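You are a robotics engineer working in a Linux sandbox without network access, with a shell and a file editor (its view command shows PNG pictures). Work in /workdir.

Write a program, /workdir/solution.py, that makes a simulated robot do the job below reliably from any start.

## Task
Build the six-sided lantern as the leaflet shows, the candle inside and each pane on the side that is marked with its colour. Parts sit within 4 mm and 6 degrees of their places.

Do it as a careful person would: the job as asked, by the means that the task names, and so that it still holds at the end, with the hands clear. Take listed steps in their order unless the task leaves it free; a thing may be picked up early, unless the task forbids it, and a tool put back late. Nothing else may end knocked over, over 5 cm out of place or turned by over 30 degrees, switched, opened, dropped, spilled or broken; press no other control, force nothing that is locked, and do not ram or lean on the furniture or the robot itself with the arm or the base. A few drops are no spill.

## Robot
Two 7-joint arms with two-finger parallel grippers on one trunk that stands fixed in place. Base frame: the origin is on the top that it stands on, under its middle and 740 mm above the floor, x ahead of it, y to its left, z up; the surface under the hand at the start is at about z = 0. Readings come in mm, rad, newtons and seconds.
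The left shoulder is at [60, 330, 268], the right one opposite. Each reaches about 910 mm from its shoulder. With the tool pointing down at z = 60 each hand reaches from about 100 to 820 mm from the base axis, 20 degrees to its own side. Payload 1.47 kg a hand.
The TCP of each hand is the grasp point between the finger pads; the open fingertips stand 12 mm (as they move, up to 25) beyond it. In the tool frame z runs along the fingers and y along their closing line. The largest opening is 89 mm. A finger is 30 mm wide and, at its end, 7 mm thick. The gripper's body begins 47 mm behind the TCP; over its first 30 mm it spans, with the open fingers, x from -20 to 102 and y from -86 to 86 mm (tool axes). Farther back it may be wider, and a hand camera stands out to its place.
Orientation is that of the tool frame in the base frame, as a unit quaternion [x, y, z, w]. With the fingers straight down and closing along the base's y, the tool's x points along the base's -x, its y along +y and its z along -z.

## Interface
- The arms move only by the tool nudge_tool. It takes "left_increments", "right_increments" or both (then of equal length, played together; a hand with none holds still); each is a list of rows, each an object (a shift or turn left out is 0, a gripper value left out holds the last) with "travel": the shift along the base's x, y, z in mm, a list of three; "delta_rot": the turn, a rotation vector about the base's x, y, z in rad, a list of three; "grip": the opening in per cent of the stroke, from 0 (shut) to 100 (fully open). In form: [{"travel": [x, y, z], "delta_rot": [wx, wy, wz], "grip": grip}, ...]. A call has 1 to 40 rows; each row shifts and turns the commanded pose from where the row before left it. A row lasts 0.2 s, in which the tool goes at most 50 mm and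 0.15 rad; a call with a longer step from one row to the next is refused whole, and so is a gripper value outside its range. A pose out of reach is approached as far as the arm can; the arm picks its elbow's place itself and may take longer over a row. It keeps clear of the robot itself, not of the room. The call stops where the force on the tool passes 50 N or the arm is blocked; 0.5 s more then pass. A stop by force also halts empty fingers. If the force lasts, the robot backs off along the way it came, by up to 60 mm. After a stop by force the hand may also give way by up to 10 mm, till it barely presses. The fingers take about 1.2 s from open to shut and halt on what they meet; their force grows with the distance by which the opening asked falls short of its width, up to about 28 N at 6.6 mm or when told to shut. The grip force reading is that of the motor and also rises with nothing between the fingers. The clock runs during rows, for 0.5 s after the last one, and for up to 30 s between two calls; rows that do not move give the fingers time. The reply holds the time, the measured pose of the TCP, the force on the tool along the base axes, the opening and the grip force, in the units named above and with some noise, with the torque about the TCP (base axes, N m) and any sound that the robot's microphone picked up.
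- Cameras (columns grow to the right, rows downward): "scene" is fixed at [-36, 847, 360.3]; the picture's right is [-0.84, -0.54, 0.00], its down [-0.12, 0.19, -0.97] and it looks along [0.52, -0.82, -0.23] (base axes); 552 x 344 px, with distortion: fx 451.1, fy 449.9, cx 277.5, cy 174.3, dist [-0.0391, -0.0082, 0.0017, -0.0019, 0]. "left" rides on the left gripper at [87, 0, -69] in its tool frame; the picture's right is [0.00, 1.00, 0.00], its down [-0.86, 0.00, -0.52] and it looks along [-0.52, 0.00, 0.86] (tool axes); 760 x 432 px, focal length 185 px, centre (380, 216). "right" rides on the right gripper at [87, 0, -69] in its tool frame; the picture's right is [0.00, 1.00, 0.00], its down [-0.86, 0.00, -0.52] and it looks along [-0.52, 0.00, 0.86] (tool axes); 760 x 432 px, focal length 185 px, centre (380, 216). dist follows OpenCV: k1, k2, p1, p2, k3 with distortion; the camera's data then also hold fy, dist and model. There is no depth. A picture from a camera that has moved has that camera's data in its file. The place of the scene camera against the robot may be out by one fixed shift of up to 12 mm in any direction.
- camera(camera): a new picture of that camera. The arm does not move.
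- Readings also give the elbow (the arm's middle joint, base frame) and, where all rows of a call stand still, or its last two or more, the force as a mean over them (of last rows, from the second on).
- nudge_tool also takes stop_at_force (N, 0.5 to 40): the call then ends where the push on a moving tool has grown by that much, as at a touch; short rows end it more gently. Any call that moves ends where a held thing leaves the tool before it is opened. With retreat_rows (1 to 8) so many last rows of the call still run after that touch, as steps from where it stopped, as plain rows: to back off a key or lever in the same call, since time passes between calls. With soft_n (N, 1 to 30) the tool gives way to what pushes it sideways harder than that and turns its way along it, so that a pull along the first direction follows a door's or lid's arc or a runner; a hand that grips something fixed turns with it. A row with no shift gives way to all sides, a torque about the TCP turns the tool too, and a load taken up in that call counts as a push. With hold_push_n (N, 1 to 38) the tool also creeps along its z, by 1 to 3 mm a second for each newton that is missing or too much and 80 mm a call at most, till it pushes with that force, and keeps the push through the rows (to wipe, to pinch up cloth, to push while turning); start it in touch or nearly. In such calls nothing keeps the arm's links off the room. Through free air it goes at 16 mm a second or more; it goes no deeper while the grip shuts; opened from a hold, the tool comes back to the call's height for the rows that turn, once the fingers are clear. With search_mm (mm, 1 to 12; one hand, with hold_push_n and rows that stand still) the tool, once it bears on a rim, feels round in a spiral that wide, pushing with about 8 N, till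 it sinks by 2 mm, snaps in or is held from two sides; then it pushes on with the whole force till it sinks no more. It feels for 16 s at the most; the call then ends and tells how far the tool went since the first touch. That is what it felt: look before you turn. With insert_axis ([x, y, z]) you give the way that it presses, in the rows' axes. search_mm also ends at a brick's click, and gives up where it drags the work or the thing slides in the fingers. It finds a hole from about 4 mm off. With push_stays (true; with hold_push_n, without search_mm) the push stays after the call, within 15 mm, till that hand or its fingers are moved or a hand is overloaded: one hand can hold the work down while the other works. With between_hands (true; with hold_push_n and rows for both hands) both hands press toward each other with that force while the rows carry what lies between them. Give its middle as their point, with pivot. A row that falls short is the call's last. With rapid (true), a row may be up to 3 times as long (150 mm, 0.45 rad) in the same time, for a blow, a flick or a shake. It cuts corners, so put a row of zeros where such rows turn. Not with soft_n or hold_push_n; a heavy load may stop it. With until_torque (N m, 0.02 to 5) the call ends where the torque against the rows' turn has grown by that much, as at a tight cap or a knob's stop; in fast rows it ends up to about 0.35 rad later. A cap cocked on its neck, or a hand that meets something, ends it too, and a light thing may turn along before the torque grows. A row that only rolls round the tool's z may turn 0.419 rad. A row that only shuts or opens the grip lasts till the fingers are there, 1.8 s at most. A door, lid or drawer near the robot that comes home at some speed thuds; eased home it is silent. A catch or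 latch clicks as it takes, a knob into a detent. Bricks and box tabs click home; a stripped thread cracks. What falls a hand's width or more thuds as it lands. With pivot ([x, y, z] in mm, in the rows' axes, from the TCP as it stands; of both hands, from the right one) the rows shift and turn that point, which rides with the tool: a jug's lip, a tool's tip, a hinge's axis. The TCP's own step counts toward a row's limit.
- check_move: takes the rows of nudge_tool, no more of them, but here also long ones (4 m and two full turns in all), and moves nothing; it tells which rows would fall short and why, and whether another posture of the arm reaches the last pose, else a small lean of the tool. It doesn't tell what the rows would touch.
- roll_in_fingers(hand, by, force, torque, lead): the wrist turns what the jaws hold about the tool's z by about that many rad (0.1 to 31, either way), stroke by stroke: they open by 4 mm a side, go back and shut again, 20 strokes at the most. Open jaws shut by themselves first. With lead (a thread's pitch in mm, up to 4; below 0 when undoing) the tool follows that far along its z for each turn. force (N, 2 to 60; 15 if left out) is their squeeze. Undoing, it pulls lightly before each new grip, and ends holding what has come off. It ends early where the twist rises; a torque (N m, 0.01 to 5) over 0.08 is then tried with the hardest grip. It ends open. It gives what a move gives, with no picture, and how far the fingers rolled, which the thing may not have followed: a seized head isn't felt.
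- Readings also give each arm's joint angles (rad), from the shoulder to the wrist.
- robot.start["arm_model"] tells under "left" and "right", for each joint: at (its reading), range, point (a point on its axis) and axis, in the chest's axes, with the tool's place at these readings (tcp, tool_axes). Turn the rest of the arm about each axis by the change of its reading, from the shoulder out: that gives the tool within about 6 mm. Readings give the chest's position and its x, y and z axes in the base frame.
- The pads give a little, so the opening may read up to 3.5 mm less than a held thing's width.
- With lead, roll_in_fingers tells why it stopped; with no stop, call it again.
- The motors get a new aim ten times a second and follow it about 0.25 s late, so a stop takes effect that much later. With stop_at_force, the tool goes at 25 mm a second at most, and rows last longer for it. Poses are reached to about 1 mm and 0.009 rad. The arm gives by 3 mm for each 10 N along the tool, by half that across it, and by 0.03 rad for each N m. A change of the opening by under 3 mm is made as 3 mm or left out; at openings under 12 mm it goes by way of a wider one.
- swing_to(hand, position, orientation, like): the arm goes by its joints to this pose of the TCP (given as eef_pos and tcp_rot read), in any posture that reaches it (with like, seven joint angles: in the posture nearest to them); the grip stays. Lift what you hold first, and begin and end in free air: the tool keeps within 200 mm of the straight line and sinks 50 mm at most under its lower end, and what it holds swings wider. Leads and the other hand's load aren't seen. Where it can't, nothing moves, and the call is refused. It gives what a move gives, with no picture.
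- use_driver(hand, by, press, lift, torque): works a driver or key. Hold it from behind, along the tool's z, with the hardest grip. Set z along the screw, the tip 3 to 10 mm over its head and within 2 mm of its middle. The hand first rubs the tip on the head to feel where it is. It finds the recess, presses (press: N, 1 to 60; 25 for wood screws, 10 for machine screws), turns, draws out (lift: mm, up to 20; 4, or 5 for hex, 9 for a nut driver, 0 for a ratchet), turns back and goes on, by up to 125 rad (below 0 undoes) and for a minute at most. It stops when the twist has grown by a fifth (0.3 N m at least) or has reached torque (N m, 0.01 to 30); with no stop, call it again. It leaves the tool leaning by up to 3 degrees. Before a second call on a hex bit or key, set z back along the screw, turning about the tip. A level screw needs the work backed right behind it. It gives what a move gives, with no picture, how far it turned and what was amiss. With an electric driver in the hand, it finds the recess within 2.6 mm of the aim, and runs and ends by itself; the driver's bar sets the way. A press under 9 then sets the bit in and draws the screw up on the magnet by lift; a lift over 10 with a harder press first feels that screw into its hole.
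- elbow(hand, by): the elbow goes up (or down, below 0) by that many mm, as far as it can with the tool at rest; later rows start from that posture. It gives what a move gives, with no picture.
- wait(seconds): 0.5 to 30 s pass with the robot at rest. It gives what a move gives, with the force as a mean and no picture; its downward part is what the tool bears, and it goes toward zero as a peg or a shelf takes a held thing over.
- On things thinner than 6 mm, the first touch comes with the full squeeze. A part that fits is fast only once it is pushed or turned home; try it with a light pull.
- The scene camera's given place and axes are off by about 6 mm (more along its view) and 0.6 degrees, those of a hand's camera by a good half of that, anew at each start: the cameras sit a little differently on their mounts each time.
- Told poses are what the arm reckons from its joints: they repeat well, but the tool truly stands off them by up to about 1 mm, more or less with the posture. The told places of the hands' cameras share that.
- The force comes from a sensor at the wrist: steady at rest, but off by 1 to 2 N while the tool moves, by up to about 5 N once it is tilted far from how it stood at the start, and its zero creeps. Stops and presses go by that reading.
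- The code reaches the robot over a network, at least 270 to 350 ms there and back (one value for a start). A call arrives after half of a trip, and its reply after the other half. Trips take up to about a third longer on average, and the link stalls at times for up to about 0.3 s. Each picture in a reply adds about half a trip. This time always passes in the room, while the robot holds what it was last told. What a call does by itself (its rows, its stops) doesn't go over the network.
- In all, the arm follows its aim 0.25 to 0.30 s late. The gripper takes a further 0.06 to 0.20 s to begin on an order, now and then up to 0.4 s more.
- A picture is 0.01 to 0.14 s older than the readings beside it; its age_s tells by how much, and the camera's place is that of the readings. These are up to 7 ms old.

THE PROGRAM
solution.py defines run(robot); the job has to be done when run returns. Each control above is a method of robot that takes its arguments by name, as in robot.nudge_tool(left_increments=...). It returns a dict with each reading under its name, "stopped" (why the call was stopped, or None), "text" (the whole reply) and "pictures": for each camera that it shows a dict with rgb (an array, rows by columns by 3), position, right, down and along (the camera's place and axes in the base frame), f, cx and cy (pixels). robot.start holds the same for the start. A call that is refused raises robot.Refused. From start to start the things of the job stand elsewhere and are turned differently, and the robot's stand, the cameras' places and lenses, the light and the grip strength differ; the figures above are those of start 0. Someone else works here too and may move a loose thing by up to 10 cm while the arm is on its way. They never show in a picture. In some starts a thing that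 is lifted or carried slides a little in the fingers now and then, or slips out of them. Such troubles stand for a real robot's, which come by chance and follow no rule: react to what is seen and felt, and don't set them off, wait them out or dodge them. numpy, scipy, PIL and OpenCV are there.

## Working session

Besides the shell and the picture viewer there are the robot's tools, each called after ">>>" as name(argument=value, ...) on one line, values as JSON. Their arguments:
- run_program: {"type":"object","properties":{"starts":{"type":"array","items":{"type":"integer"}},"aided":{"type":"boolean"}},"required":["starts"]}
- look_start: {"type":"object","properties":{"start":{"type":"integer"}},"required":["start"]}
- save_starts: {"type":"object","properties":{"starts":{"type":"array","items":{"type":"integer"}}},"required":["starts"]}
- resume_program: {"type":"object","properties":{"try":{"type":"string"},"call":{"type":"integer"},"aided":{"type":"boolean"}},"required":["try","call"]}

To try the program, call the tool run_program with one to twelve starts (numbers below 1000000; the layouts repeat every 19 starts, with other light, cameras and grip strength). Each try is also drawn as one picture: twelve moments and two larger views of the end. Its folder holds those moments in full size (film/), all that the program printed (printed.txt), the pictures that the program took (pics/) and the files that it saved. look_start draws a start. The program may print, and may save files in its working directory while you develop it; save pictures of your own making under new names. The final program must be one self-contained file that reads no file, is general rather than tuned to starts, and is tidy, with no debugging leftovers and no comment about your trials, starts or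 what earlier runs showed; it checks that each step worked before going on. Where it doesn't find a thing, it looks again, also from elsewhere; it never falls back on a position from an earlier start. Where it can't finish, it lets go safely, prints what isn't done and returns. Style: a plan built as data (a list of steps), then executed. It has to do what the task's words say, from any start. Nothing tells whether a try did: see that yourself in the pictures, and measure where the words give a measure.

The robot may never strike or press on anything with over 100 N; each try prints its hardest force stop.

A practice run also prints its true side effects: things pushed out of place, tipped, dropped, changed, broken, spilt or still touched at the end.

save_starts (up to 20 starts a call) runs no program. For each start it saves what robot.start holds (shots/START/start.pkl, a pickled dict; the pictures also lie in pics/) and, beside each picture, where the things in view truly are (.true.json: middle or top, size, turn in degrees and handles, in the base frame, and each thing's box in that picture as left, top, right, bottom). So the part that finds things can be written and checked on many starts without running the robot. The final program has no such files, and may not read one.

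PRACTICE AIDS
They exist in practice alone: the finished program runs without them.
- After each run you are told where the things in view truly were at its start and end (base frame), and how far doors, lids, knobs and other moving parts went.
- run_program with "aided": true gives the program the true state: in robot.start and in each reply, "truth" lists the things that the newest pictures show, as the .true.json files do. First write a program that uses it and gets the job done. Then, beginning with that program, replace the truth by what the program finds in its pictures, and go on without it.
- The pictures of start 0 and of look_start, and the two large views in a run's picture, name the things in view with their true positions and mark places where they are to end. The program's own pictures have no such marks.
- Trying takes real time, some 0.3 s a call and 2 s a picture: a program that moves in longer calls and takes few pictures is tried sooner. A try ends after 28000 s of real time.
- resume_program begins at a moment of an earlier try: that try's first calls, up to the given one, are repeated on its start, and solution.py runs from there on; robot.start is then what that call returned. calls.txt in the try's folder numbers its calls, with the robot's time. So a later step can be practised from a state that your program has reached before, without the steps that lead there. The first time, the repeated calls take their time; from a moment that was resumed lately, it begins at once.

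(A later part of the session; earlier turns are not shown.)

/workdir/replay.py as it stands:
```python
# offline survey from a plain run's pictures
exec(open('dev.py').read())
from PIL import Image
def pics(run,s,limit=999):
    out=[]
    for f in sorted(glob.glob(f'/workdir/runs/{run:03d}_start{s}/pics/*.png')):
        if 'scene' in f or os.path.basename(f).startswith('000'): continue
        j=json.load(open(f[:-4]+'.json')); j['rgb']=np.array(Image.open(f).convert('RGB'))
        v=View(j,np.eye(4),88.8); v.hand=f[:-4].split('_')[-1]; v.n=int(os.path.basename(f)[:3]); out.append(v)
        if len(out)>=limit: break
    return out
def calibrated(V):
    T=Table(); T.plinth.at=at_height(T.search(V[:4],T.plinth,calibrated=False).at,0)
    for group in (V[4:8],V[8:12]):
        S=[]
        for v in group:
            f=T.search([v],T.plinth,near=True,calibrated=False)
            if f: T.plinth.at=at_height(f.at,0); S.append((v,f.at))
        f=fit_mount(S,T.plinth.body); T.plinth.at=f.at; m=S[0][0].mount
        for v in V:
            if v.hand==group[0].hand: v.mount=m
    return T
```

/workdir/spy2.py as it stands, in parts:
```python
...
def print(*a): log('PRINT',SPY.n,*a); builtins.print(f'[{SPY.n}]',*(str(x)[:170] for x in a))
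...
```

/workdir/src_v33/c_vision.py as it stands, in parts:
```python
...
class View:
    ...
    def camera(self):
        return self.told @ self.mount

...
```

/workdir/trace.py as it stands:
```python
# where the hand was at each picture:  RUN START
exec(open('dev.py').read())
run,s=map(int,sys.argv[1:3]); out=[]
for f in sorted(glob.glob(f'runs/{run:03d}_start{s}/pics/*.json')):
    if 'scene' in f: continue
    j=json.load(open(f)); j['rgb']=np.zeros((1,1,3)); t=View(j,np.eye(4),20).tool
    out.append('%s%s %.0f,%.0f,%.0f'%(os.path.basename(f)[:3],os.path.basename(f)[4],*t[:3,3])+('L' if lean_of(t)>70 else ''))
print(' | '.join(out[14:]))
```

```bash
cd /workdir && python3 t69.py 2>&1 | tail -40; python3 trace.py 53 106 | fold -w 220 | head -30; cat mk.sh; cat dev.py | head -40
```

```text
turn vs holder -29.666184201583633
turn vs seat -29.841542494279793
97 z 280 heading vs seat -29.8 lean 0.2 [-5.2  3.1 -2.4  1.4  2.8 -2.4]
   two sides [-8.2  5.6 -1.6  2.2  3.7 -0. ]
102 z 310 heading vs seat 46.6 lean 0.1 [-5.9  3.8 -1.3  1.4  2.5 -0.1]
108 z 280 heading vs seat -29.6 lean 4.3 [-6.   3.8 -1.4  1.4  2.5 -0.7]
112 z 141 heading vs seat -29.7 lean 4.3 [-7.8  5.  -1.5  2.1  3.6 -0. ]
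123 z 279 heading vs seat -30.2 lean 5.7 [-3.9  2.7 -1.7  0.8  1.5 -0.9]
127 z 141 heading vs seat -29.2 lean 2.8 [-9.3  6.2 -3.3  2.6  4.2  0.4]
   two sides [-8.3  5.7 -3.4  2.2  3.5 -0. ]
132 z 310 heading vs seat 46.7 lean 2.8 [-6.   4.  -3.1  1.4  2.3  0.1]
138 z 280 heading vs seat -30.1 lean 4.4 [-6.1  3.8 -3.1  1.3  2.4 -1. ]
143 z 143 heading vs seat -28.6 lean 4.0 [-7.9  5.1 -3.2  2.   3.5  0.4]
   two sides [-6.3  4.6 -3.6  1.4  2.3 -0. ]
153 z 310 heading vs seat 46.5 lean 5.5 [-3.9  2.8 -3.1  0.6  1.  -0.6]
159 z 280 heading vs seat -29.7 lean 2.8 [-4.   2.7 -3.   0.5  1.1 -1.2]
163 z 143 heading vs seat -29.6 lean 2.7 [-6.   4.1 -3.1  1.3  2.2 -0.2]
176 z 143 heading vs seat -24.7 lean 2.1 [-6.   4.4 -3.5  1.4  2.1 -0.8]
186 z 144 heading vs seat -33.4 lean 1.0 [-6.3  4.7 -4.1  1.5  2.2 -1.5]
196 z 144 heading vs seat -29.2 lean 1.2 [-0.8  1.2 -4.2 -0.1 -0.6 -2.2]
210 z 145 heading vs seat -29.4 lean 0.9 [-5.8  4.6 -5.3  1.5  2.  -0.9]
   two sides [ 2.8 -0.6 -2.5 -2.  -3.7  0. ]
219 z 309 heading vs seat 46.6 lean 4.2 [ 4.5 -1.9 -2.1 -2.5 -4.6 -1. ]
229 z 142 heading vs seat -20.8 lean 3.7 [ 3.7 -1.6 -2.2 -2.3 -4.2 -0.6]
243 z 141 heading vs seat -38.9 lean 3.2 [ 2.7 -1.3 -1.9 -2.1 -3.6 -1.9]
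257 z 142 heading vs seat -25.7 lean 2.4 [ 0.9  0.1 -3.2 -1.5 -2.7 -1.4]
044l 407,45,200 | 046l 406,42,92 | 062l 207,-38,280 | 067l 207,-38,72 | 073l 207,-38,108 | 079l 291,243,201 | 082l 290,242,165 | 097l 165,6,280 | 102l 419,55,310 | 103r 421,-91,249L | 108l 166,8,280 | 112l 165,8,141 | 12
3l 166,7,279 | 127l 165,8,141 | 132l 419,55,310 | 133r 421,-90,250L | 138l 166,8,280 | 143l 165,8,143 | 153l 420,54,310 | 154r 420,-89,250L | 159l 166,10,280 | 163l 165,10,143 | 172l 166,9,279 | 176l 165,8,143 | 182l 166
,9,279 | 186l 166,8,144 | 192l 166,12,280 | 196l 165,11,144 | 206l 166,7,280 | 210l 166,7,145 | 219l 420,54,309 | 220r 420,-90,250L | 225l 165,13,280 | 229l 164,12,142 | 239l 166,12,281 | 243l 166,12,141 | 252l 164,14,28
0 | 257l 163,13,142 | 261l 443,75,280 | 263l 396,73,280 | 266l 406,28,280 | 268r 462,-260,330 | 270l 450,179,330 | 272l 421,449,330 | 274r 451,-50,330 | 277r 301,-200,300 | 279l 331,298,300 | 281l 481,329,301 | 283l 330,
60,301 | 289l 363,21,101 | 291l 362,21,75 | 301l 419,-40,249L | 304r 418,-199,440 | 306r 445,-74,439 | 308r 395,-76,440 | 312r 420,-57,375 | 314r 420,-56,349 | 325r 249,-82,280 | 329r 248,-80,139 | 338r 249,-80,176 | 344
l 298,187,201 | 346l 297,187,165 | 355l 149,-50,280 | 359l 149,-50,139 | 365l 149,-51,175 | 371l 348,250,200 | 373l 348,251,165 | 385l 166,6,280 | 389l 166,6,138 | 400l 166,5,175 | 406l 305,133,200 | 408l 306,133,165 | 4
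16l 189,-95,280 | 420l 189,-95,138 | 428l 190,-95,174 | 433l 356,196,201 | 435l 357,196,164 | 446l 224,21,280 | 450l 224,19,138 | 457l 224,19,175 | 463l 365,142,200 | 465l 365,142,165 | 477l 266,-23,280 | 481l 264,-24,13
8 | 488l 265,-24,174 | 494r 291,-334,200 | 496r 290,-333,148 | 508r 244,-3,280 | 513r 419,-55,310 | 514l 419,91,249L | 518r 245,-2,280 | 522r 246,0,235 | 535r 245,-0,177 | 540r 322,-237,200 | 542r 324,-238,148 | 554r 257
,-52,279 | 558r 258,-52,232 | 569r 258,-51,172 | 574r 269,-251,201 | 576r 269,-251,148 | 587r 219,-87,280 | 591r 220,-87,230 | 600r 220,-87,171 | 605r 344,-319,200 | 607r 343,-319,148 | 620r 170,-72,280 | 624r 169,-72,23
0 | 637r 169,-72,171 | 642r 375,-224,200 | 644r 376,-224,148 | 654r 158,-22,279 | 658r 158,-22,232 | 667r 158,-21,171 | 672r 397,-306,201 | 674r 397,-306,148 | 682r 195,14,280 | 686r 196,14,230 | 694r 196,14,172 | 700l 5
35,220,201 | 702l 536,220,145 | 711l 311,24,280 | 715l 206,-37,236 | 723l 207,-38,277
#!/bin/bash
cd /workdir; cat src/[a-y]_*.py > solution.py; for f in "$@"; do cat $f >> solution.py; done; python3 -c "import ast;ast.parse(open('solution.py').read())"; wc -l solution.py
import pickle,glob,sys,os,json
for f in sorted(glob.glob('/workdir/src/[a-y]_*.py')): exec(compile(open(f).read(),f,'exec'))
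np.set_printoptions(precision=2,suppress=True,linewidth=200)
def pose_str(at): return '%.2f %.2f %.2f yaw %.2f lean %.2f'%(*at[:3,3],yaw_of(at),lean_of(at))
def draw(view,items,others=None,k=2,grip=False):
    m=cv2.resize(view.rgb[...,::-1].astype(np.uint8),None,fx=k,fy=k,interpolation=cv2.INTER_CUBIC)
    for shape,at in items:
        p,_=shape.outline(apply(inverse(at),view.camera[:3,3])); p=apply(at,p)
        ok=view.shows(p,Shape().add(shape,at),others or Shape())
        for q in view.pixels(p[ok]): cv2.circle(m,tuple(np.rint(((q+.5)*k-.5)*4).astype(int).tolist()),2,(255,255,0),-1,cv2.LINE_AA,2)
    if grip:
        for c,_ in view.gripper.solids[2:]:
            cv2.polylines(m,[cv2.convexHull(np.rint(view.pixels(c)*k).astype(np.int32))],True,(0,0,255))
    return m
def crop(view,m,pts,k,size=(500,400)):
    q=view.pixels(np.atleast_2d(pts)).mean(0)*k
    return cv2.getRectSubPix(m,size,(float(round(q[0]))+.5,float(round(q[1]))+.5))
def tile(ims,n,name='/workdir/v.png'):
    ims=list(ims)
    while len(ims)%n: ims.append(ims[0]*0)
    cv2.imwrite(name,np.vstack([np.hstack(ims[i:i+n]) for i in range(0,len(ims),n)]))
def LV(run,n,mount=None):
    r=pickle.load(open(glob.glob(f'/workdir/runs/{run:03d}_*/p{n:03d}.pkl')[0],'rb'))
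    v=View(r['p'],r.get('mount',np.eye(4)) if mount is None else twist(mount),r['read'][r['hand']+'_opening']); v.rec=r; return v
def ortho(v,at,hw,hh,s):
    j,i=np.meshgrid(np.arange(-hw,hw,s),np.arange(hh,-hh,-s))
    q=v.pixels(apply(at,np.stack([j,i,0*j],-1))).astype(np.float32)
    return cv2.remap(v.rgb[...,::-1].astype(np.uint8),q[...,0],q[...,1],cv2.INTER_CUBIC)
def LP(path,mount=None):
    r=pickle.load(open(path,'rb'))
    v=View(r['p'],r.get('mount',np.eye(4)) if mount is None else twist(mount),r['read'][r['hand']+'_opening']); v.rec=r; v.path=path; return v
def LS(run,s,n): return LP(f'/workdir/runs/{run:03d}_start{s}/p{n:03d}.pkl')
def tags(run,s):
    return sorted((int(os.path.basename(f)[1:-4]),pickle.load(open(f,'rb'))['tag']) for f in glob.glob(f'/workdir/runs/{run:03d}_start{s}/p*.pkl'))
def truth_of(d):
    T=[]
    for f in sorted(glob.glob(d+'/p*.pkl'))[:12]: T+=pickle.load(open(f,'rb'))['truth']
    def g(n):
        c=[place(*t['centre'][:2],0,t['yaw']) for t in T if t['name']==n]
        if c: return c[0]
```

```bash
cd /workdir && ./mk.sh spy.py && sed -n 90,125p runs/053_start106/calls.txt | cut -c1-200
```

```text
2061 solution.py
90 191.4 s nudge_tool
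91 192.9 s nudge_tool
92 194.6 s nudge_tool
93 196.1 s nudge_tool
94 198.9 s nudge_tool
95 200.4 s nudge_tool
96 202.8 s nudge_tool
97 203.2 s camera
98 204.9 s nudge_tool
99 207.3 s nudge_tool
100 209.2 s nudge_tool
101 209.5 s camera
102 214.6 s nudge_tool
103 215.8 s swing_to
104 220.7 s nudge_tool
105 221.0 s camera
106 221.5 s camera
107 223.1 s nudge_tool
108 227.8 s nudge_tool
109 235.3 s nudge_tool
110 235.7 s camera
111 237.4 s nudge_tool
112 239.7 s nudge_tool
113 241.9 s nudge_tool
114 242.2 s camera
115 244.0 s nudge_tool
116 245.5 s nudge_tool
117 246.9 s nudge_tool
118 250.0 s nudge_tool
119 251.5 s nudge_tool
120 256.4 s nudge_tool
121 257.5 s swing_to
122 262.4 s nudge_tool
123 262.7 s camera
124 263.3 s camera
125 264.9 s nudge_tool
```

>>> run_program(starts=[106], aided=true)

```text
start 106: the program ran to its end; ended at 911 s after 453 calls; force stops 0; side effects: none; picture: runs/054_start106/film.png
truly, at the start (base frame, mm): lantern plinth middle [206.0, -37.0, 11.0], turned 73.0 degrees; lantern post middle [289.0, 243.0, 70.0], turned -82.0 degrees; lantern post middle [297.0, 188.0, 70.0], turned -82.0 degrees; lantern post middle [305.0, 134.0, 70.0], turned -82.0 degrees; lantern post middle [348.0, 252.0, 70.0], turned -82.0 degrees; lantern post middle [356.0, 197.0, 70.0], turned -82.0 degrees; lantern post middle [364.0, 143.0, 70.0], turned -82.0 degrees; orange pane middle [269.0, -251.0, 62.0], turned -76.0 degrees; green pane middle [323.0, -238.0, 62.0], turned -76.0 degrees; blue pane middle [290.0, -332.0, 62.0], turned -76.0 degrees; orange pane middle [397.0, -305.0, 62.0], turned -76.0 degrees; green pane middle [373.0, -225.0, 62.0], turned -76.0 degrees; blue pane middle [343.0, -319.0, 62.0],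 turned -76.0 degrees; flameless votive middle [405.0, 43.0, 34.0], turned -82.0 degrees; lantern roof middle [535.0, 220.0, 51.0], turned 3.0 degrees; leaflet middle [580.0, -199.0, 133.0], turned -95.0 degrees
truly, at the end (base frame, mm): lantern plinth middle [206.0, -37.0, 11.0], turned 73.0 degrees; lantern post middle [247.0, -80.0, 70.0], turned -48.0 degrees; lantern post middle [188.0, -94.0, 70.0], turned -107.0 degrees; lantern post middle [265.0, -23.0, 70.0], turned 13.0 degrees; orange pane middle [217.0, -87.0, 76.0], turned -167.0 degrees; green pane middle [256.0, -52.0, 76.0], turned -107.0 degrees; lantern roof middle [205.0, -37.0, 173.0], turned -47.0 degrees; leaflet middle [580.0, -199.0, 133.0], turned -95.0 degrees; pane holder middle [331.0, -279.0, 12.0], turned -76.0 degrees; post holder middle [326.0, 193.0, 11.0], turned -82.0 degrees
[375] TWO SIDES pane s0.35 [-0.5 -0.9 -3.6  0.2 -0.6  1.6] [418. -56. 271.] err [ 0.4 -0.9  1.6] lean 0.8/0 yaw 2/-180
[453] The lantern is built.
time 910.9 cpu 26
```

```bash
cd /workdir && grep -n camera runs/053_start106/calls.txt | sed -n 17,60p | tr '\n' ' '; ls runs/053_start106/pics | sed -n 36,110p | grep png | tr '\n' ' '
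cat > solution.py <<'EOF'
import numpy as np
def run(robot):
    s=robot.start
    for name in ('left','right'):
        r=robot.camera(camera=name)
        for t in r.get('truth') or []:
            if 'post' in t['name'] and t['centre'][2]>85 or 'plinth' in t['name']: print(name,{k:v for k,v in t.items() if k!='box'})
    r=robot.wait(seconds=0.5)
    print(r['left_eef_pos'],r['left_tcp_rot'],r['left_opening'])
EOF
```

```text
56:56 119.1 s camera 61:61 127.4 s camera 63:63 129.7 s camera 75:75 155.3 s camera 79:79 166.9 s camera 80:80 167.5 s camera 84:84 181.9 s camera 88:88 188.1 s camera 97:97 203.2 s camera 101:101 209.5 s camera 105:105 221.0 s camera 106:106 221.5 s camera 110:110 235.7 s camera 114:114 242.2 s camera 123:123 262.7 s camera 124:124 263.3 s camera 128:128 277.0 s camera 132:132 283.2 s camera 140:140 296.5 s camera 144:144 302.9 s camera 149:149 311.9 s camera 153:153 318.2 s camera 158:158 327.5 s camera 162:162 333.9 s camera 171:171 348.9 s camera 175:175 355.5 s camera 183:183 375.5 s camera 184:184 376.0 s camera 188:188 390.4 s camera 192:192 396.9 s camera 201:201 412.1 s camera 205:205 418.4 s camera 214:214 433.8 s camera 218:218 440.3 s camera 222:222 450.6 s camera 224:224 454.2 s camera 226:226 457.9 s camera 228:228 461.5 s camera 230:230 464.6 s camera 232:232 467.8 s camera 234:234 470.1 s camera 236:236 491.7 s camera 238:238 495.3 s camera 240:240 499.4 s camera 062_left.png 067_left.png 073_left.png 079_left.png 082_left.png 097_left.png 102_left.png 103_right.png 108_left.png 112_left.png 123_left.png 127_left.png 132_left.png 133_right.png 138_left.png 143_left.png 153_left.png 154_right.png 159_left.png 163_left.png 172_left.png 176_left.png 182_left.png 186_left.png 192_left.png 196_left.png 206_left.png 210_left.png 219_left.png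 220_right.png 225_left.png 229_left.png 239_left.png 243_left.png 252_left.png 257_left.png 261_left.png 263_left.png 
```

>>> resume_program(try="053_start106", call=114, aided=true)

```text
start 106: the program ran to its end; ended at 245 s after 3 calls; force stops 0; side effects: hex post0 is still touched; picture: runs/055_start106/film.png
truly, at the start (base frame, mm): lantern plinth middle [206.0, -37.0, 11.0], turned 73.0 degrees; lantern post middle [289.0, 243.0, 70.0], turned -82.0 degrees; lantern post middle [297.0, 188.0, 70.0], turned -82.0 degrees; lantern post middle [305.0, 134.0, 70.0], turned -82.0 degrees; lantern post middle [348.0, 252.0, 70.0], turned -82.0 degrees; lantern post middle [356.0, 197.0, 70.0], turned -82.0 degrees; lantern post middle [364.0, 143.0, 70.0], turned -82.0 degrees; orange pane middle [269.0, -251.0, 62.0], turned -76.0 degrees; green pane middle [323.0, -238.0, 62.0], turned -76.0 degrees; blue pane middle [290.0, -332.0, 62.0], turned -76.0 degrees; orange pane middle [397.0, -305.0, 62.0], turned -76.0 degrees; green pane middle [373.0, -225.0, 62.0], turned -76.0 degrees; blue pane middle [343.0, -319.0, 62.0], turned -76.0 degrees; flameless votive middle [405.0, 43.0, 34.0], turned -82.0 degrees; lantern roof middle [535.0, 220.0, 51.0], turned 3.0 degrees; leaflet middle [580.0, -199.0, 133.0], turned -95.0 degrees
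truly, at the end (base frame, mm): lantern plinth middle [206.0, -37.0, 11.0], turned 73.0 degrees; lantern post middle [165.0, 8.0, 93.0], turned 133.0 degrees; lantern post middle [297.0, 188.0, 70.0], turned -82.0 degrees; lantern post middle [305.0, 134.0, 70.0], turned -82.0 degrees; lantern post middle [348.0, 252.0, 70.0], turned -82.0 degrees; lantern post middle [356.0, 197.0, 70.0], turned -82.0 degrees; lantern post middle [364.0, 143.0, 70.0], turned -82.0 degrees; orange pane middle [269.0, -251.0, 62.0], turned -76.0 degrees; green pane middle [323.0, -238.0, 62.0], turned -76.0 degrees; blue pane middle [290.0, -332.0, 62.0], turned -76.0 degrees; orange pane middle [397.0, -305.0, 62.0], turned -76.0 degrees; green pane middle [373.0, -225.0, 62.0], turned -76.0 degrees; blue pane middle [343.0, -319.0, 62.0], turned -76.0 degrees; flameless votive middle [206.0, -38.0, 42.0], turned -114.0 degrees; lantern roof middle [535.0, 220.0, 51.0], turned 3.0 degrees; post holder middle [326.0, 193.0, 11.0], turned -82.0 degrees
left {'name': 'lantern plinth', 'centre': [206.0, -37.0, 11.0], 'size': [164.0, 142.0, 22.0], 'yaw': 73.0, 'tilt': 0, 'foot_top_z': [0.0, 22.0]}
left {'name': 'lantern post', 'centre': [165.0, 8.0, 93.0], 'size': [18.0, 18.0, 124.0], 'yaw': 133.0, 'tilt': 0, 'foot_top_z': [31.0, 155.0]}
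right {'name': 'lantern plinth', 'centre': [206.0, -37.0, 11.0], 'size': [164.0, 142.0, 22.0], 'yaw': 73.0, 'tilt': 0, 'foot_top_z': [0.0, 22.0]}
right {'name': 'lantern post', 'centre': [165.0, 8.0, 93.0], 'size': [18.0, 18.0, 124.0], 'yaw': 133.0, 'tilt': 0, 'foot_top_z': [31.0, 155.0]}
[164.9, 8.1, 143.1] [0.791, -0.611, -0.026, -0.022] 17.6
```

```bash
cd /workdir && cat > solution.py <<'EOF'
import numpy as np
def run(robot):
    s=robot.start
    print(s['stopped'],s['left_eef_pos'],s['left_tcp_rot'],s['left_ft_force'],s['left_moment'],s['left_opening'])
    r=robot.camera(camera='right')
    for t in r.get('truth') or []:
        if 'post' in t['name'] and t['centre'][2]>71: print({k:v for k,v in t.items() if k!='box'})
EOF
sed -n 114,122p runs/053_start106/calls.txt; sed -n 180,232p solution.py >/dev/null; sed -n 183,233p sol_v33.py; sed -n 938,1004p sol_v33.py
```

```text
114 242.2 s camera
115 244.0 s nudge_tool
116 245.5 s nudge_tool
117 246.9 s nudge_tool
118 250.0 s nudge_tool
119 251.5 s nudge_tool
120 256.4 s nudge_tool
121 257.5 s swing_to
122 262.4 s nudge_tool
def plinth_shape():
    shape = Shape().loop(ring(80.35, DECK, 6)).loop(ring(19.75, DECK, 36))
    shape.solid(ring(80.35, DECK, 6), ring(82, 0, 6))
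    for k in range(6):
        corner, side = place(yaw=60 * k), place(yaw=60 * k + 30)
        shape.loop(apply(corner, oblong(53.4, 67.0, 5.3, DECK)), 3)
        shape.loop(apply(side, oblong(56.7, 66.85, 17.15, DECK)), 3)
        shape.patch("mark", apply(side, MARK))
        shape.patch("warm", apply(corner, [(30, 0, DECK), (45, 0, DECK), (40, 23, DECK), (72, 0, DECK)]))
        shape.patch("table", apply(side, block([82], [-30, -10, 10, 30], [0])))
    return shape


def plain_post_shape():
    shape = Shape().rod(8.9, TENON, POST_LENGTH - 2)
    shape.solid(ring(9, TENON, 12), ring(9, POST_LENGTH - 2, 12), ring(7, POST_LENGTH, 12))
    return shape.patch("brass", block([0], [0], [45, 70, 95, 120]), 0.5)


def standing_post_shape():
    return plain_post_shape().loop(ring(9, POST_LENGTH - 1.8))


def round_post_shape():
    """A post of which it is not known how it is turned about its axis."""
    shape = plain_post_shape().rod(4.5, 0, TENON).solid(ring(4.5, 0, 12), ring(4.5, TENON, 12))
    return shape.loop(ring(4.5, 0, 12)).loop(ring(8.9, TENON, 16)).loop(ring(9, POST_LENGTH - 1.8, 16))


def post_shape():
    """A post from close by, with its tenon and its two grooves."""
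    shape = plain_post_shape().loop(oblong(-5.3, 5.3, 4.0, 0), 1.5).solid(block([-5.3, 5.3], [-4, 4], [0, TENON]))
    for radius, z in ((8.9, TENON), (9, POST_LENGTH - 2), (7, POST_LENGTH)):
        rim = ring(radius, z)
        for k in sorted(set(range(24)) - {7, 8, 15, 16}):
            shape.line(rim[k], rim[(k + 1) % 24])
    for groove in (place(yaw=120), place(yaw=-120)):
        shape.line(*apply(groove, block([4.15], [-2.25, 2.25], [POST_LENGTH])), 1.5)
        for y in (-2.25, 2.25):
            shape.line(*apply(groove, block([8.7], [y], [TENON, POST_LENGTH - 2])))
            shape.line(*apply(groove, block([4.15, 6.6], [y], [POST_LENGTH])), 1.2)
    return shape


def loose_pane_shape():
    """A pane with play in its slot: it hides what is behind it, but its edges tell nothing."""
    half = PANE_WIDTH / 2
    shape = Shape().solid(block([-half, half], [-2, 2], [0, 16]), block([-half, half], [-5, 5], [PANE_HEIGHT]))
    return shape.patch("glass", block([-18, 18], [0], [55, 95]))


        if reply["stopped"]:
            raise Trouble(f"the {self.name} arm did not get there ({reply['stopped']})")

    def send(self, rows, opening=None, **options):
        """Plays the rows, and returns why they were stopped, if they were."""
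        if opening is not None:
            rows = [dict(row, grip=float(np.clip(100 * opening / STROKE, 0, 100))) for row in rows]
        for first in range(0, len(rows), 40):
            reply = self.robot.nudge_tool(**{f"{self.name}_increments": rows[first:first + 40]}, **options)
            self.readings.update(reply)
            if reply["stopped"]:
                return reply["stopped"]
        return None

    def follow(self, path, opening=None):
        stopped = self.send(rows_along(self.at, path) + [{"travel": [0, 0, 0]}] * 2, opening)
        miss = untwist(inverse(path[-1]) @ self.at)
        if stopped or np.linalg.norm(miss[:3]) > 15 or np.linalg.norm(miss[3:]) > 4:
            raise Trouble(f"the {self.name} arm did not get there ({stopped or 'out of reach'})")

    def manages(self, path, extra_room):
        return self.arm.follows(np.array(self.read("joint angles")), path, self.elbow_room + extra_room + 15)

    def travel(self, goal):
        """Goes to the goal by a safe way, changing the arm's posture if that keeps the elbow tucked in."""
        path = self.arc(self.at, goal, 25) if gap(self.at, goal) < 25 else self.route(self.at, goal)
        up, down = way_out(self.at, TRAVEL_HEIGHT + 50), way_out(goal, TRAVEL_HEIGHT + 50)[::-1]
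        for extra_room in EXTRA_ROOMS:
            if self.manages(path, extra_room):
                return self.follow(path)
            joints = self.posture(down[:1] + through(down), extra_room)
            if joints is not None:
                self.follow(through(up, step=25))
                self.swing(down, joints)
                return self.follow(through(down, step=25))
        raise Trouble(f"the {self.name} arm cannot get there with this grip")

    def rise(self, step=40.0):
        if self.at[2, 3] < TRAVEL_HEIGHT - 10:
            self.glide(at_height(self.at, TRAVEL_HEIGHT), step=step)

    def glide(self, goal, opening=None, step=25.0):
        self.follow(straight(self.at, goal, step), opening)

    def settle(self, goal, within=0.3):
        """Comes to the goal as closely as the joints allow."""
        for attempt in range(5):
            miss = untwist(inverse(self.at) @ goal)
            if np.linalg.norm(miss[:2]) < within + 0.04 * attempt and abs(miss[2]) < 1 and abs(miss[3:]).max() < 0.35:
                return
            self.glide(goal, step=12)
        if np.linalg.norm(self.at[:3, 3] - goal[:3, 3]) > 3:
            raise Trouble(f"the {self.name} arm is held back")

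    def shift(self, by, step, opening=None, **options):
        """A straight move from the commanded place, which leaves a sideways press as it is."""
        count = int(max(1, np.ceil(np.linalg.norm(by) / step)))
        return self.send([{"travel": (np.array(by, float) / count).tolist()}] * count, opening, **options)

    def feel(self, by, step, force, **options):
        """Shifts by that much or till it touches, and tells whether it touched."""
        return self.shift(by, step, stop_at_force=force, **options) is not None

    def feel_down(self, by, step, force, **options):
        return by > 0.2 and self.feel([0, 0, -by], step, force, **options)

    def lower(self, goal, guarded):
```

>>> resume_program(try="053_start106", call=116, aided=true)

```text
start 106: the program ran to its end; ended at 246 s after 1 calls; force stops 0; side effects: hex post0 is still touched; picture: runs/056_start106/film.png
truly, at the start (base frame, mm): lantern plinth middle [206.0, -37.0, 11.0], turned 73.0 degrees; lantern post middle [289.0, 243.0, 70.0], turned -82.0 degrees; lantern post middle [297.0, 188.0, 70.0], turned -82.0 degrees; lantern post middle [305.0, 134.0, 70.0], turned -82.0 degrees; lantern post middle [348.0, 252.0, 70.0], turned -82.0 degrees; lantern post middle [356.0, 197.0, 70.0], turned -82.0 degrees; lantern post middle [364.0, 143.0, 70.0], turned -82.0 degrees; orange pane middle [269.0, -251.0, 62.0], turned -76.0 degrees; green pane middle [323.0, -238.0, 62.0], turned -76.0 degrees; blue pane middle [290.0, -332.0, 62.0], turned -76.0 degrees; orange pane middle [397.0, -305.0, 62.0], turned -76.0 degrees; green pane middle [373.0, -225.0, 62.0], turned -76.0 degrees; blue pane middle [343.0, -319.0, 62.0], turned -76.0 degrees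; flameless votive middle [405.0, 43.0, 34.0], turned -82.0 degrees; lantern roof middle [535.0, 220.0, 51.0], turned 3.0 degrees; leaflet middle [580.0, -199.0, 133.0], turned -95.0 degrees
truly, at the end (base frame, mm): lantern plinth middle [206.0, -37.0, 11.0], turned 73.0 degrees; lantern post middle [165.0, 10.0, 93.0], turned 131.0 degrees; lantern post middle [297.0, 188.0, 70.0], turned -82.0 degrees; lantern post middle [305.0, 134.0, 70.0], turned -82.0 degrees; lantern post middle [348.0, 252.0, 70.0], turned -82.0 degrees; lantern post middle [356.0, 197.0, 70.0], turned -82.0 degrees; lantern post middle [364.0, 143.0, 70.0], turned -82.0 degrees; orange pane middle [269.0, -251.0, 62.0], turned -76.0 degrees; green pane middle [323.0, -238.0, 62.0], turned -76.0 degrees; blue pane middle [290.0, -332.0, 62.0], turned -76.0 degrees; orange pane middle [397.0, -305.0, 62.0], turned -76.0 degrees; green pane middle [373.0, -225.0, 62.0], turned -76.0 degrees; blue pane middle [343.0, -319.0, 62.0], turned -76.0 degrees; flameless votive middle [206.0, -38.0, 42.0], turned -114.0 degrees; lantern roof middle [535.0, 220.0, 51.0], turned 3.0 degrees; post holder middle [326.0, 193.0, 11.0], turned -82.0 degrees
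None [164.6, 8.3, 143.1] [0.781, -0.623, -0.036, -0.031] [0.0, 0.2, -0.3] [-0.01, -0.01, 0.01] 17.6
{'name': 'lantern post', 'centre': [165.0, 10.0, 93.0], 'size': [18.0, 18.0, 124.0], 'yaw': 131.0, 'tilt': 2, 'foot_top_z': [31.0, 156.0]}
```

```bash
cd /workdir && ./mk.sh && sed -n 606,690p sol_v33.py && sed -n 852,870p sol_v33.py && sed -n 1126,1250p sol_v33.py && sed -n 1545,1656p sol_v33.py; ls *.py | tr '\n' ' '
```

```text
1980 solution.py
def end_for_end(at, length):
    return at @ twist([0, 0, length, 180, 0, 0])


def right_way_round(views, shape, at):
    """Shifts a round part along its axis, or turns it end for end, till its outline is what stands out in the views."""
    radius, length = shape.corners.max(0)[[0, 2]]
    along = np.arange(-25.0, length + 26)
    across = np.array([-radius - 4, *radius * np.linspace(-0.76, 0.76, 7), radius + 4])
    stands_out = 0
    for view in views:
        side = unit(np.cross(at[:3, 2], at[:3, 3] - view.camera[:3, 3]))
        points = at[:3, 3] + along[:, None, None] * at[:3, 2] + across[:, None] * side
        tones = np.log(view.sample(view.pixels(points)) + 8)
        change = tones[:, 1:-1, None] - tones[:, None, [0, -1]]
        change = np.linalg.norm(change - 0.7 * change.mean(3, keepdims=True), axis=3).min(2)
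        stands_out = stands_out + np.tanh(change / 0.2) - 0.5
    strip = block(across[1:-1], [0], along).reshape(-1, len(along), 3).swapaxes(0, 1)
    choices = [end @ place(z=by) for end in (np.eye(4), end_for_end(np.eye(4), length)) for by in range(-22, 23)]
    return at @ max(choices, key=lambda choice: stands_out[shape.clearance(apply(inverse(choice), strip)) < 0].sum())


def notch_contrast(view, at):
    """How much a post's top differs from its middle at the two notches that its grooves leave, and opposite them."""
    tones = np.log(view.sample(view.pixels(apply(at, [POST_MIDDLE] + NOTCHES))) + 8)
    return np.linalg.norm(tones[1:] - tones[0].mean(0), axis=2).mean(1) @ [1, 1, -1, -1]


def fit_loose(views, kind, at, others, reaches=(4, 2.5, 1.5, 1, 1)):
    """Fits a part that is free to lie any way, from about this place."""
    freedom = np.array([3, 3, 3, 3, 3, 3 * (not kind.rolls)])
    at = snap(views, kind.rough, [at], others, [0, 0, 6, 0, 0, 30 * (kind.name == "roof")], toll=2)
    found = fit(views, kind.rough, at, others, freedom, reaches=reaches)
    if kind.rolls and lean_of(found.at) > 45:
        turned = fit(views, kind.rough, right_way_round(views, kind.rough, found.at), others, freedom)
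        return turned if turned.share > found.share - 0.15 else found
    if found.at[2, 2] < -0.5 and kind.name != "roof":
        return fit(views, kind.rough, end_for_end(found.at, kind.rough.corners[:, 2].max()), others, freedom)
    return found


def worth_of(found, views, part, others):
    """How well a fit agrees with the views in edges and colour without lying inside other parts; 1.5 at best."""
    points = apply(found.at, part.kind.rough.filling)
    inside = (others.clearance(points) < -1.5) & (points[:, 2] > DECK + 3)
    colour = colour_votes(views, [part.tone], points, others)[0]
    return found.share * found.count / (found.count + 25) + 0.5 * colour - 2 * max(0, inside.mean() - 0.05)


def best_nearby(found, views, part, others, trials=24):
    """Fits a loose part again from places round the best one so far, since one fit may stick at wrong edges."""
    random, middle = np.random.default_rng(0), place(*part.kind.rough.filling.mean(0))
    for _ in range(trials):
        at = found.at @ middle @ twist(random.normal(0, [5, 5, 5, 7, 7, 7])) @ inverse(middle)
        found = max(found, fit_loose(views, part.kind, at, others), key=lambda one: worth_of(one, views, part, others))
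    return found


def levelled(views, shape, at, others):
    """Makes a part's edges level that are nearly so, if it then rests on the table or a deck and the views allow it."""
    def refit(at):
        return fit(views, shape, at, others, np.array([3, 3, 3, 0, 0, 0]), reaches=(1.5, 1, 1))

    found, middle = refit(at), place(*apply(at, shape.filling.mean(0)))
    for axis in (2, 0, 1):
        edge = found.at[:3, axis]
        tip = np.degrees(np.arcsin(edge[2].clip(-1, 1))) * unit(np.cross([0, 0, 1], edge))
        if abs(edge[2]) < 0.15:
            level = refit(middle @ twist([0, 0, 0, *tip]) @ inverse(middle) @ found.at)
            miss = min(np.array([0, DECK + 1]) - apply(level.at, shape.corners)[:, 2].min(), key=abs)
            if abs(miss) < 5 and level.share > found.share - 0.04:
                found = level._replace(at=raised(level.at, miss))
    return found.at


def turned_by_grooves(views, at, others):
    """Turns a post that is more or less upright about its axis, till its grooves are where the views show them."""
    above = [view for view in views if view.shows(apply(at, POST_MIDDLE), Shape(), others).all()
             and unit(apply(inverse(at), view.camera[:3, 3]) - [0, 0, POST_LENGTH])[2] > 0.5]
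    turns = [at @ place(yaw=yaw) for yaw in range(0, 360, 4)]
    at = max(turns, key=lambda at: sum(notch_contrast(view, at) for view in above))
    return fit(views, POST, at, others, np.array([1, 1, 1, 1, 1, 5])).at


# ---------------------------------------------------------------- a part in the fingers
class Hand:
    """One arm with its gripper and camera. Its places are those that its camera reckons with."""

    def __init__(self, robot, name, readings):
        self.robot, self.name, self.readings = robot, name, readings
        self.side = 1 if name == "left" else -1
        self.arm = Arm(robot.start["arm_model"][name], robot.start["chest position"])
        self.shoulder = self.arm.points[0, :2]
        self.mount = np.eye(4)
        self.offset = np.zeros(3)
        self.part = self.grasp = None                       # the part in the fingers, and how it was picked up
        self.known = self.seemed = self.held = None         # its place in the tool frame: see hold and has_slid
        self.elbow_room = max(ELBOW_ROOM, self.arm.sticks_out(np.array(self.read("joint angles"))))

    def read(self, what):
        return self.readings[f"{self.name}_{what}"]

    @property
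    def at(self):
class Part:
    """A part of the kit. It lies at its local place on a thing, or is on its way."""

    def __init__(self, kind, home):
        self.kind, self.home = KINDS[kind], home
        self.colour, self.thing, self.local = None, None, None
        self.fitted, self.in_doubt, self.failures, self.evidence = False, False, 0, 0.0
        self.left_at, self.missed_at = None, []         # where a hand last had it, and where grips on it failed
        self.laid_at = []                               # where it has been set down on the table
        self.searches = 0                               # how often it has been looked for since it was last touched
        self.views = []                                 # those that show it, if it has gone astray
        self.move_to(home.thing, home.local)

    def move_to(self, thing, local=None):
        if self.thing:
            self.thing.parts.remove(self)
        self.thing, self.local = thing, local
        if thing:
            thing.parts.append(self)

    @property
    def at(self):
        return self.thing.at @ self.local

    @property
    def middle(self):
        return self.at @ place(*self.kind.rough.filling.mean(0))

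    @property
    def tone(self):
        return self.colour or self.kind.tone


class Thing:
    """What stands on the table as one: a plinth or holder with the parts in it, or a part by itself."""

    def __init__(self, name, body, period):
        self.name, self.body, self.period = name, body, period
        self.at, self.parts = None, []
        self.freedom = np.array([1, 1, 0, 0, 0, period > 0], float)
        self.least_share = 0.6 if period else 0.45

    def shape(self, without=None):
        shape = Shape().add(self.body, np.eye(4))
        for part in self.parts:
            if part is not without:
                shape.add(part.kind.standing, part.local)
        return shape


class Table:
    def __init__(self):
        self.plinth = Thing("plinth", plinth_shape(), 60)
        self.ground = Thing("table", Shape(), 0)            # bears the parts that have gone astray
        self.ground.at = np.eye(4)
        self.things, self.parts, self.marks = [self.plinth], [], None
        for thing, kind, slots, depth in ((Thing("roof", Shape(), 60), "roof", [np.eye(4)], 0),
                                          (Thing("post holder", POST_HOLDER, 180), "post", POST_SLOTS, TENON),
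                                          (Thing("pane holder", PANE_HOLDER, 180), "pane", PANE_SLOTS, 16),
                                          (Thing("candle", Shape(), 0), "candle", [np.eye(4)], 0)):
            self.things.append(thing)
            self.parts += [Part(kind, Seat(thing, slot, depth)) for slot in slots]

    def shape(self, without=None):
        """All that has been found, in the base frame, but for one thing or part."""
        shape = Shape()
        for thing in self.things + [self.ground]:
            if thing.at is not None and thing is not without:
                shape.add(thing.shape(without), thing.at)
        return shape

    @property
    def span(self):
        """From where to where along y the kit stands; beyond that the table may end, or there may be a wall."""
        middles = [thing.at[1, 3] for thing in self.things]
        return min(middles) - 100, max(middles) + 80

    def overhang(self, points):
        return abs(points[:, 1] - points[:, 1].clip(*self.span)).max()

    def spare(self, kind, colour=None):
        """The parts of that kind and colour which are not yet in the lantern."""
        return [part for part in self.parts
                if not part.fitted and part.kind.name == kind and colour in (None, part.colour)]

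    def free_seats(self, step):
        """The step's seats that are still empty; of the sides, the one with its mark next to the last part."""
        fitted = [part for part in self.plinth.parts if part.fitted]
        places = [at for k, at in enumerate(step.seats) if not step.colour or self.marks[k] == step.colour]
        places = [at for at in places if all(part.kind.name != step.kind or gap(part.local, at) > 5 for part in fitted)]
        if step.colour:
            places = [min(places, key=lambda at: gap(at, fitted[-1].local))]
        return [Seat(self.plinth, at, step.depth) for at in places]

    def search(self, views, thing, near=False, calibrated=True):
        """The best fit of a thing to the views, anywhere or near its last place; None if none is good.

        Before the cameras are calibrated it is fitted to one view only, in which it may seem to float or be sunk.
        """
        shape, others = thing.shape(), self.shape(without=thing)
        area, yaws = WORK_AREA, np.arange(0, max(thing.period, 5), 5)
        if near:
            area = thing.at[:2, 3] + np.array([[-140], [140]])
            yaws = yaw_of(thing.at) + (np.arange(-45, 46, 5) if thing.period else yaws)
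        freedom, found = thing.freedom + [0, 0, 0.5 * (not calibrated), 0, 0, 0], []
        for at in likely_places(views, shape, area, yaws):
            best = best_views(views, shape, at, others, 2 if calibrated else 1)
            one = fit_in_turn(best, shape, snap(best[:1], shape, [at], others, 8 * thing.freedom), others, freedom)
            if one.share > thing.least_share + 0.05 and one.count >= 30:
                found.append((one.share + colour_match(best, shape, one.at, others), one))
        return max(found, key=lambda pair: pair[0])[1] if found else None

    def track(self, view, thing, load):
        """Brings a thing's place up to date from one view, and tells whether it was seen."""
        shape, others = thing.shape(), self.shape(without=thing).add(load, view.tool)
        found = fit([view], shape, snap([view], shape, [thing.at], others, 7 * thing.freedom, toll=2), others,
                    4 * thing.freedom)
        if found.share > thing.least_share and found.count >= 15:
            thing.at = found.at
        return thing.at is found.at or not shape.solids

    def locate(self, views, part, guesses):
        """The best fit of a single part to the views, near one of these places; the earlier ones are likelier."""
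        shape, others = part.kind.shape, self.shape(without=part)
        freedom = np.array([1, 1, 3, 2, 2, 2 * (part.kind.name != "candle")])
        if meets and not any(is_blocked(finger, at, obstacles, solids) for at in line + [raised(start, 40)]):
            path = [at_height(line[0], TRAVEL_HEIGHT), *line, at_height(line[-1], TRAVEL_HEIGHT)]
            for hand in sorted(hands, key=lambda hand: abs(hand.polar(start)[0] - 380)):
                joints = hand.posture(path) if abs(hand.wrist(start)) < WRIST_RANGE else None
                if joints is not None:
                    yield Way(hand, part, None, None, joints, path)


# ---------------------------------------------------------------- the job

# The leaflet's steps: which part goes in, its possible places on the plinth, and how far it sinks in there.
Step = namedtuple("Step", "kind colour seats depth")
PLAN = [Step("candle", None, [place(z=RECESS_FLOOR)], DECK - RECESS_FLOOR),
        *[Step("post", None, SOCKETS, TENON)] * 6,
        *[Step("pane", colour, SIDES, POST_TOP - DECK) for colour in 2 * COLOURS],
        Step("roof", None, [place(z=POST_TOP - ROOF_SKIRT)], ROOF_SKIRT)]
MOVES, PATIENCE = 30, 1500  # the most moves and seconds that are spent on one step

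# Where the hands go to look over the table: x, y, z and heading. The further rounds serve if something is missing.
LOOK_OUTS = [[(460, -260, 330, 190), (450, 180, 330, 180), (420, 450, 330, 200), (450, -50, 330, 180)],
             [(300, -200, 300, 150), (330, 300, 300, 240), (480, 330, 300, 120), (330, 60, 300, 200)],
             [(450, -150, 300, 260), (450, 80, 300, 100), (300, 450, 300, 150), (280, -50, 300, 230)]]
PASSING_LOOKS = [(50, 110), (110, 0), (0, 0)]                                # the wrist's turn and the way aside
CALIBRATION_LOOKS = [(100, 280), (100, 170), (0, 170), (-100, 170)]         # the wrist's turn and the height


class Builder:
    def __init__(self, robot):
        self.readings = dict(robot.start)
        self.hands = Hand(robot, "left", self.readings), Hand(robot, "right", self.readings)
        self.table = Table()

    def other(self, hand):
        return self.hands[hand is self.hands[0]]

    def make_room(self, hand, path):
        """Takes the other hand out of the way of this one's path, unless it is holding a part out."""
        other = self.other(hand)
        aside = np.clip(260 + max(other.side * at[1, 3] for at in path), 0, 460)
        if other.side * other.at[1, 3] < aside - 15 and not other.part:
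            other.swing([other.aside(max(aside, 330))])

    def bring(self, hand, path, joints=None):
        """Swings an empty hand to the beginning of a path."""
        self.make_room(hand, path)
        hand.swing(path, joints)

    def look_over(self, look_outs):
        """Views from these places, each with the hand that took it."""
        views = []
        for x, y, z, heading in look_outs:
            hand = self.hands[y < 0]
            self.bring(hand, [tool_at([x, y, z], heading)])
            views.append((hand, hand.look()))
        return views

    def look_round(self, spot):
        """Views of a spot from three sides, as far as the nearer hand gets there."""
        spot = place(spot[0, 3], np.clip(spot[1, 3], *self.table.span))
        hand, views = min(self.hands, key=lambda hand: abs(hand.polar(spot)[0] - 380)), []
        for wrist in (100, 0, -100):
            try:
                self.bring(hand, [hand.looking_at(spot, wrist, TRAVEL_HEIGHT)])
                views.append(hand.look())
            except Trouble:
                continue
        return views

    def survey(self):
        """Finds the kit, calibrates both cameras on the plinth, and reads the colours."""
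        table, seen, calibrated = self.table, [], False
        for look_outs in LOOK_OUTS:
            seen += self.look_over(look_outs)
            if not calibrated:
                found = table.search([view for _, view in seen], table.plinth, calibrated=False)
                if not found:
                    continue
                table.plinth.at, calibrated = at_height(found.at, 0), True
                seen += [(hand, view) for hand in self.hands[::-1] for view in self.calibrate(hand)]
                for hand, view in seen:
                    view.mount = hand.mount
            views = [view for _, view in seen]
            for thing in table.things:
                if thing.at is None:
                    found = table.search(views, thing)
                    thing.at = found and found.at
            if all(thing.at is not None for thing in table.things) and table.read_colours(views):
                for view in views:
                    table.read_grooves(view)
                return
        missing = [thing.name for thing in table.things if thing.at is None]
        raise Trouble(f"not found: {', '.join(missing)}" if missing else "the colours cannot be told apart")

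    def calibrate(self, hand):
        """Works out how the hand's camera sits on its mount from views round the plinth, and returns these."""
        plinth = self.table.plinth
        for _ in range(3):
            self.bring(hand, [hand.looking_at(plinth.at, *look) for look in CALIBRATION_LOOKS])
            sightings = []
            for look in CALIBRATION_LOOKS:
                hand.follow(hand.arc(hand.at, hand.looking_at(plinth.at, *look)))
                view = hand.look()
                found = self.table.search([view], plinth, near=True, calibrated=False)
                if found:
                    plinth.at = at_height(found.at, 0)
                    sightings.append((view, found.at))
            found = len(sightings) > 2 and fit_mount(sightings, plinth.body)
            if found and found.share > 0.7:
                hand.mount, plinth.at = sightings[0][0].mount, found.at
                return [view for view, _ in sightings]
        raise Trouble(f"the {hand.name} camera gives no clear view of the plinth")

calib0.py chk.py dev.py drop.py e1.py e10.py e11.py e2.py e3.py e4.py e5.py e6.py e7.py e8.py e9.py e_.py ed.py exp.py exp_pane.py exp_tips.py inject.py layouts.py lib.py loose.py meas.py measure.py mkexp.py mkheld.py mkset.py only1.py proto.py proto_full.py pv.py rect.py replay.py sol_v30.py sol_v31.py sol_v32.py sol_v33.py solution.py spy.py spy2.py spyf.py t1.py t10.py t11.py t12.py t13.py t14.py t15.py t16.py t17.py t18.py t2.py t20.py t21.py t22.py t23.py t24.py t25.py t26.py t27.py t28.py t3.py t30.py t31.py t32.py t33.py t34.py t35.py t36.py t37.py t38.py t39.py t4.py t40.py t41.py t42.py t43.py t44.py t45.py t46.py t47.py t48.py t49.py t5.py t50.py t6.py t60.py t61.py t62.py t63.py t64.py t65.py t66.py t67.py t68.py t69.py t7.py t8.py t9.py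 trace.py 
```

```bash
cd /workdir && cat inject.py | head -80; grep -h "in hand\|short\|^\[.*\] [A-Z ]* \(left\|right\) turn\|TWO" runs/054_start106/log.txt | cut -c1-130 | head -70; ls runs | sed 's/_start.*//' | uniq -c | tail -22 | tr '\n' ' '
```

```text
# ======== development faults
put0=Builder.put; DONE=set(); PICK={}
def put(B,hand,seat):
    n=sum(p.fitted for p in B.table.parts)
    if not PICK:
        rng=np.random.default_rng(int(abs(B.table.plinth.at[0,3])*1000))
        PICK.update(rng=rng,drops={int(rng.integers(1,7)),int(rng.integers(7,10)),int(rng.integers(10,13)),int(rng.choice([0,13,rng.integers(1,7)]))})
    if n not in DONE and seat.thing is B.table.plinth:
        DONE.add(n); rng=PICK['rng']
        if n in PICK['drops']:
            end=at_height(seat.thing.at@seat.local@inverse(hand.held),280)
            path=hand.arc(hand.at,end); u=rng.uniform(-0.2,1.1); k=max(0,int(min(u,1)*len(path))-2)
            rows=rows_along(hand.at,path); still=[{"travel":[0,0,0]}]
            hand.send(rows[:k]+[dict(r,grip=min(100,(hand.grasp.width+14)/0.89)) for r in (rows[k:k+4] if u>0 else still*3)])
            hand.grip(hand.grasp.opening)
            raise Trouble('INJECTED DROP u %.2f'%u)
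    return put0(B,hand,seat)
Builder.put=put
[31 70s] CANDLE left turn 135 lean 0 r 451 wrist -5 -9 cost 0
[47 99s]   in hand [ 0.1 -0.3  1.9 -0.1 -0.  -0. ] s0.65
[51 106s]   in hand [ 0.  -0.3  2.  -0.1 -0.   0. ] s0.65
[57 119s]   short 1.3 miss [ 0.3 -0.1 -1.3  0.3 -0.   0.2]
[64 132s] POST left turn -30 lean 0 r 246 wrist 89 -5 cost 0
[81 163s]   in hand [ 1.3 -0.5  0.7 -0.3 -0.5  0.1] s0.79
[85 170s]   in hand [ 0.8 -0.3  0.6 -0.2 -0.2  0.4] s0.78
[89 180s]   short 1.2 miss [ 0.9  0.5 -1.2  0.   0.2 -0. ]
[96 192s] POST left turn 180 lean 0 r 277 wrist -51 18 cost 60
[111 218s]   in hand [-0.4  0.4  1.   0.3  0.1 -0. ] s0.81
[115 225s]   in hand [ 0.2  0.2  1.1  0.2 -0.1  0. ] s0.75
[117 232s]   short 1.2 miss [ 0.8  0.2 -1.2  0.1 -0.  -0. ]
[124 245s] POST left turn -30 lean 0 r 300 wrist 83 60 cost 0
[138 270s]   in hand [ 1.1 -0.7  1.1 -0.4 -0.5 -0.7] s0.81
[142 276s]   in hand [ 0.5 -0.   0.9 -0.  -0.1  0.4] s0.81
[144 283s]   short 0.2 miss [ 0.9  1.1 -0.2  0.1 -0.  -0.2]
[152 296s] POST left turn -90 lean 0 r 315 wrist 47 56 cost 40
[166 320s]   in hand [ 0.  -0.3  1.  -0.1 -0.   1.9] s0.81
[170 327s]   in hand [-0.2 -0.   1.1 -0.   0.1  5.5] s0.69
[172 334s]   short 0.8 miss [ 0.2  0.8 -0.8 -0.   0.1  0.1]
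[179 346s] POST left turn -30 lean 0 r 325 wrist 92 -75 cost 0
[190 370s]   in hand [ 0.4  0.   0.9 -0.1 -0.1  0.9] s0.75
[194 377s]   in hand [ 0.3 -0.3  0.8 -0.2 -0.  -0.3] s0.79
[196 384s]   short 1.1 miss [-0.2 -0.8 -1.1 -0.3  0.2  0.2]
[203 397s] POST left turn -30 lean 0 r 358 wrist 100 -137 cost 0
[219 430s]   in hand [ 0.8 -0.1  0.9 -0.  -0.2  0. ] s0.76
[223 436s]   in hand [ 0.4  0.2  1.   0.  -0.1  0.6] s0.78
[226 444s]   short 1.0 miss [-0.3  0.6 -1.   0.  -0.2 -0.2]
[234 459s] BLUE PANE right turn 0 lean 0 r 229 wrist -74 72 cost 0
[246 486s]   in hand [ 0.   0.3 -2.  -0.2 -0.  -0. ] s0.86
[250 491s]   in hand [-0.   0.1 -2.  -0.3  0.  -0. ] s0.94
[254 506s]   short 0.2 miss [ 0.2  0.3 -0.2  0.1  0.1 -0.1]
[261 518s] GREEN PANE right turn 180 lean 0 r 278 wrist 85 19 cost 0
[277 546s]   in hand [-0.  -0.3  1.   0.2 -0.  -0. ] s0.95
[281 551s]   in hand [-0.  -0.1  0.5  0.2 -0.   0. ] s0.91
[289 572s]   short 0.6 miss [ 0.4  0.2 -0.6 -0.5  0.2  0.2]
[296 585s] ORANGE PANE right turn 180 lean 0 r 224 wrist 84 -44 cost 0
[311 612s]   in hand [-0.  -0.1 -0.5  0.3 -0.  -0. ] s0.87
[315 618s]   in hand [ 0.  -0.1 -0.5  0.3 -0.  -0. ] s0.88
[319 633s]   short 0.1 miss [ 0.2 -0.5 -0.1  0.  -0.  -0.1]
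[326 646s] BLUE PANE right turn 0 lean 0 r 284 wrist -78 66 cost 0
[340 675s]   in hand [-0.   0.3  1.  -0.2 -0.   0. ] s0.97
[344 680s]   in hand [ 0.   0.4  0.5 -0.1  0.  -0. ] s0.94
[349 697s]   short 0.2 miss [-0.1  0.7 -0.2  0.2 -0.2  0.2]
[356 709s] GREEN PANE right turn 180 lean 0 r 332 wrist 86 1 cost 0
[368 731s]   in hand [-0.  -0.3 -4.5  0.1 -0.   0. ] s0.79
PRINT 375 TWO SIDES pane s0.35 [-0.5 -0.9 -3.6  0.2 -0.6  1.6] [418. -56. 271.] err [ 0.4 -0.9  1.6] lean 0.8/0 yaw 2/-180
[375 750s]   in hand [ 0.   0.  -0.5  0.  -0.  -0. ] s0.93
[377 758s]   in hand [-0.  -0.1 -1.5 -0.1  0.   0. ] s0.91
[381 763s]   in hand [-0.  -0.1 -1.5 -0.1  0.   0. ] s0.78
[389 784s]   short 0.7 miss [-0.1  0.7 -0.7 -0.1 -0.1  0.1]
[396 797s] ORANGE PANE right turn 0 lean 0 r 337 wrist -80 -56 cost 0
[409 822s]   in hand [ 0.   0.3  0.5 -0.2  0.   0. ] s0.83
[413 828s]   in hand [-0.   0.3  0.5 -0.1 -0.   0. ] s0.83
[421 848s]   short 0.2 miss [-0.2  0.1 -0.2 -0.1 -0.1  0.1]
[429 863s] ROOF left turn 165 lean 0 r 488 wrist 0 6 cost 0
[440 883s]   in hand [ 0.8 -0.3  1.1 -0.1 -0.5 -0.2] s0.84
[444 890s]   in hand [ 0.5 -0.2  0.8 -0.1 -0.2  0.2] s0.92
[447 898s]   short 1.1 miss [ 0.7 -0.4 -1.1  0.3  0.7  0. ]
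      8 035       8 036      10 037      10 038       2 039      10 040       1 041      10 042      10 043       1 044       1 045       1 046       1 047       1 048       1 049       1 050       1 051       1 052      10 053       1 054       1 055       1 056 
```

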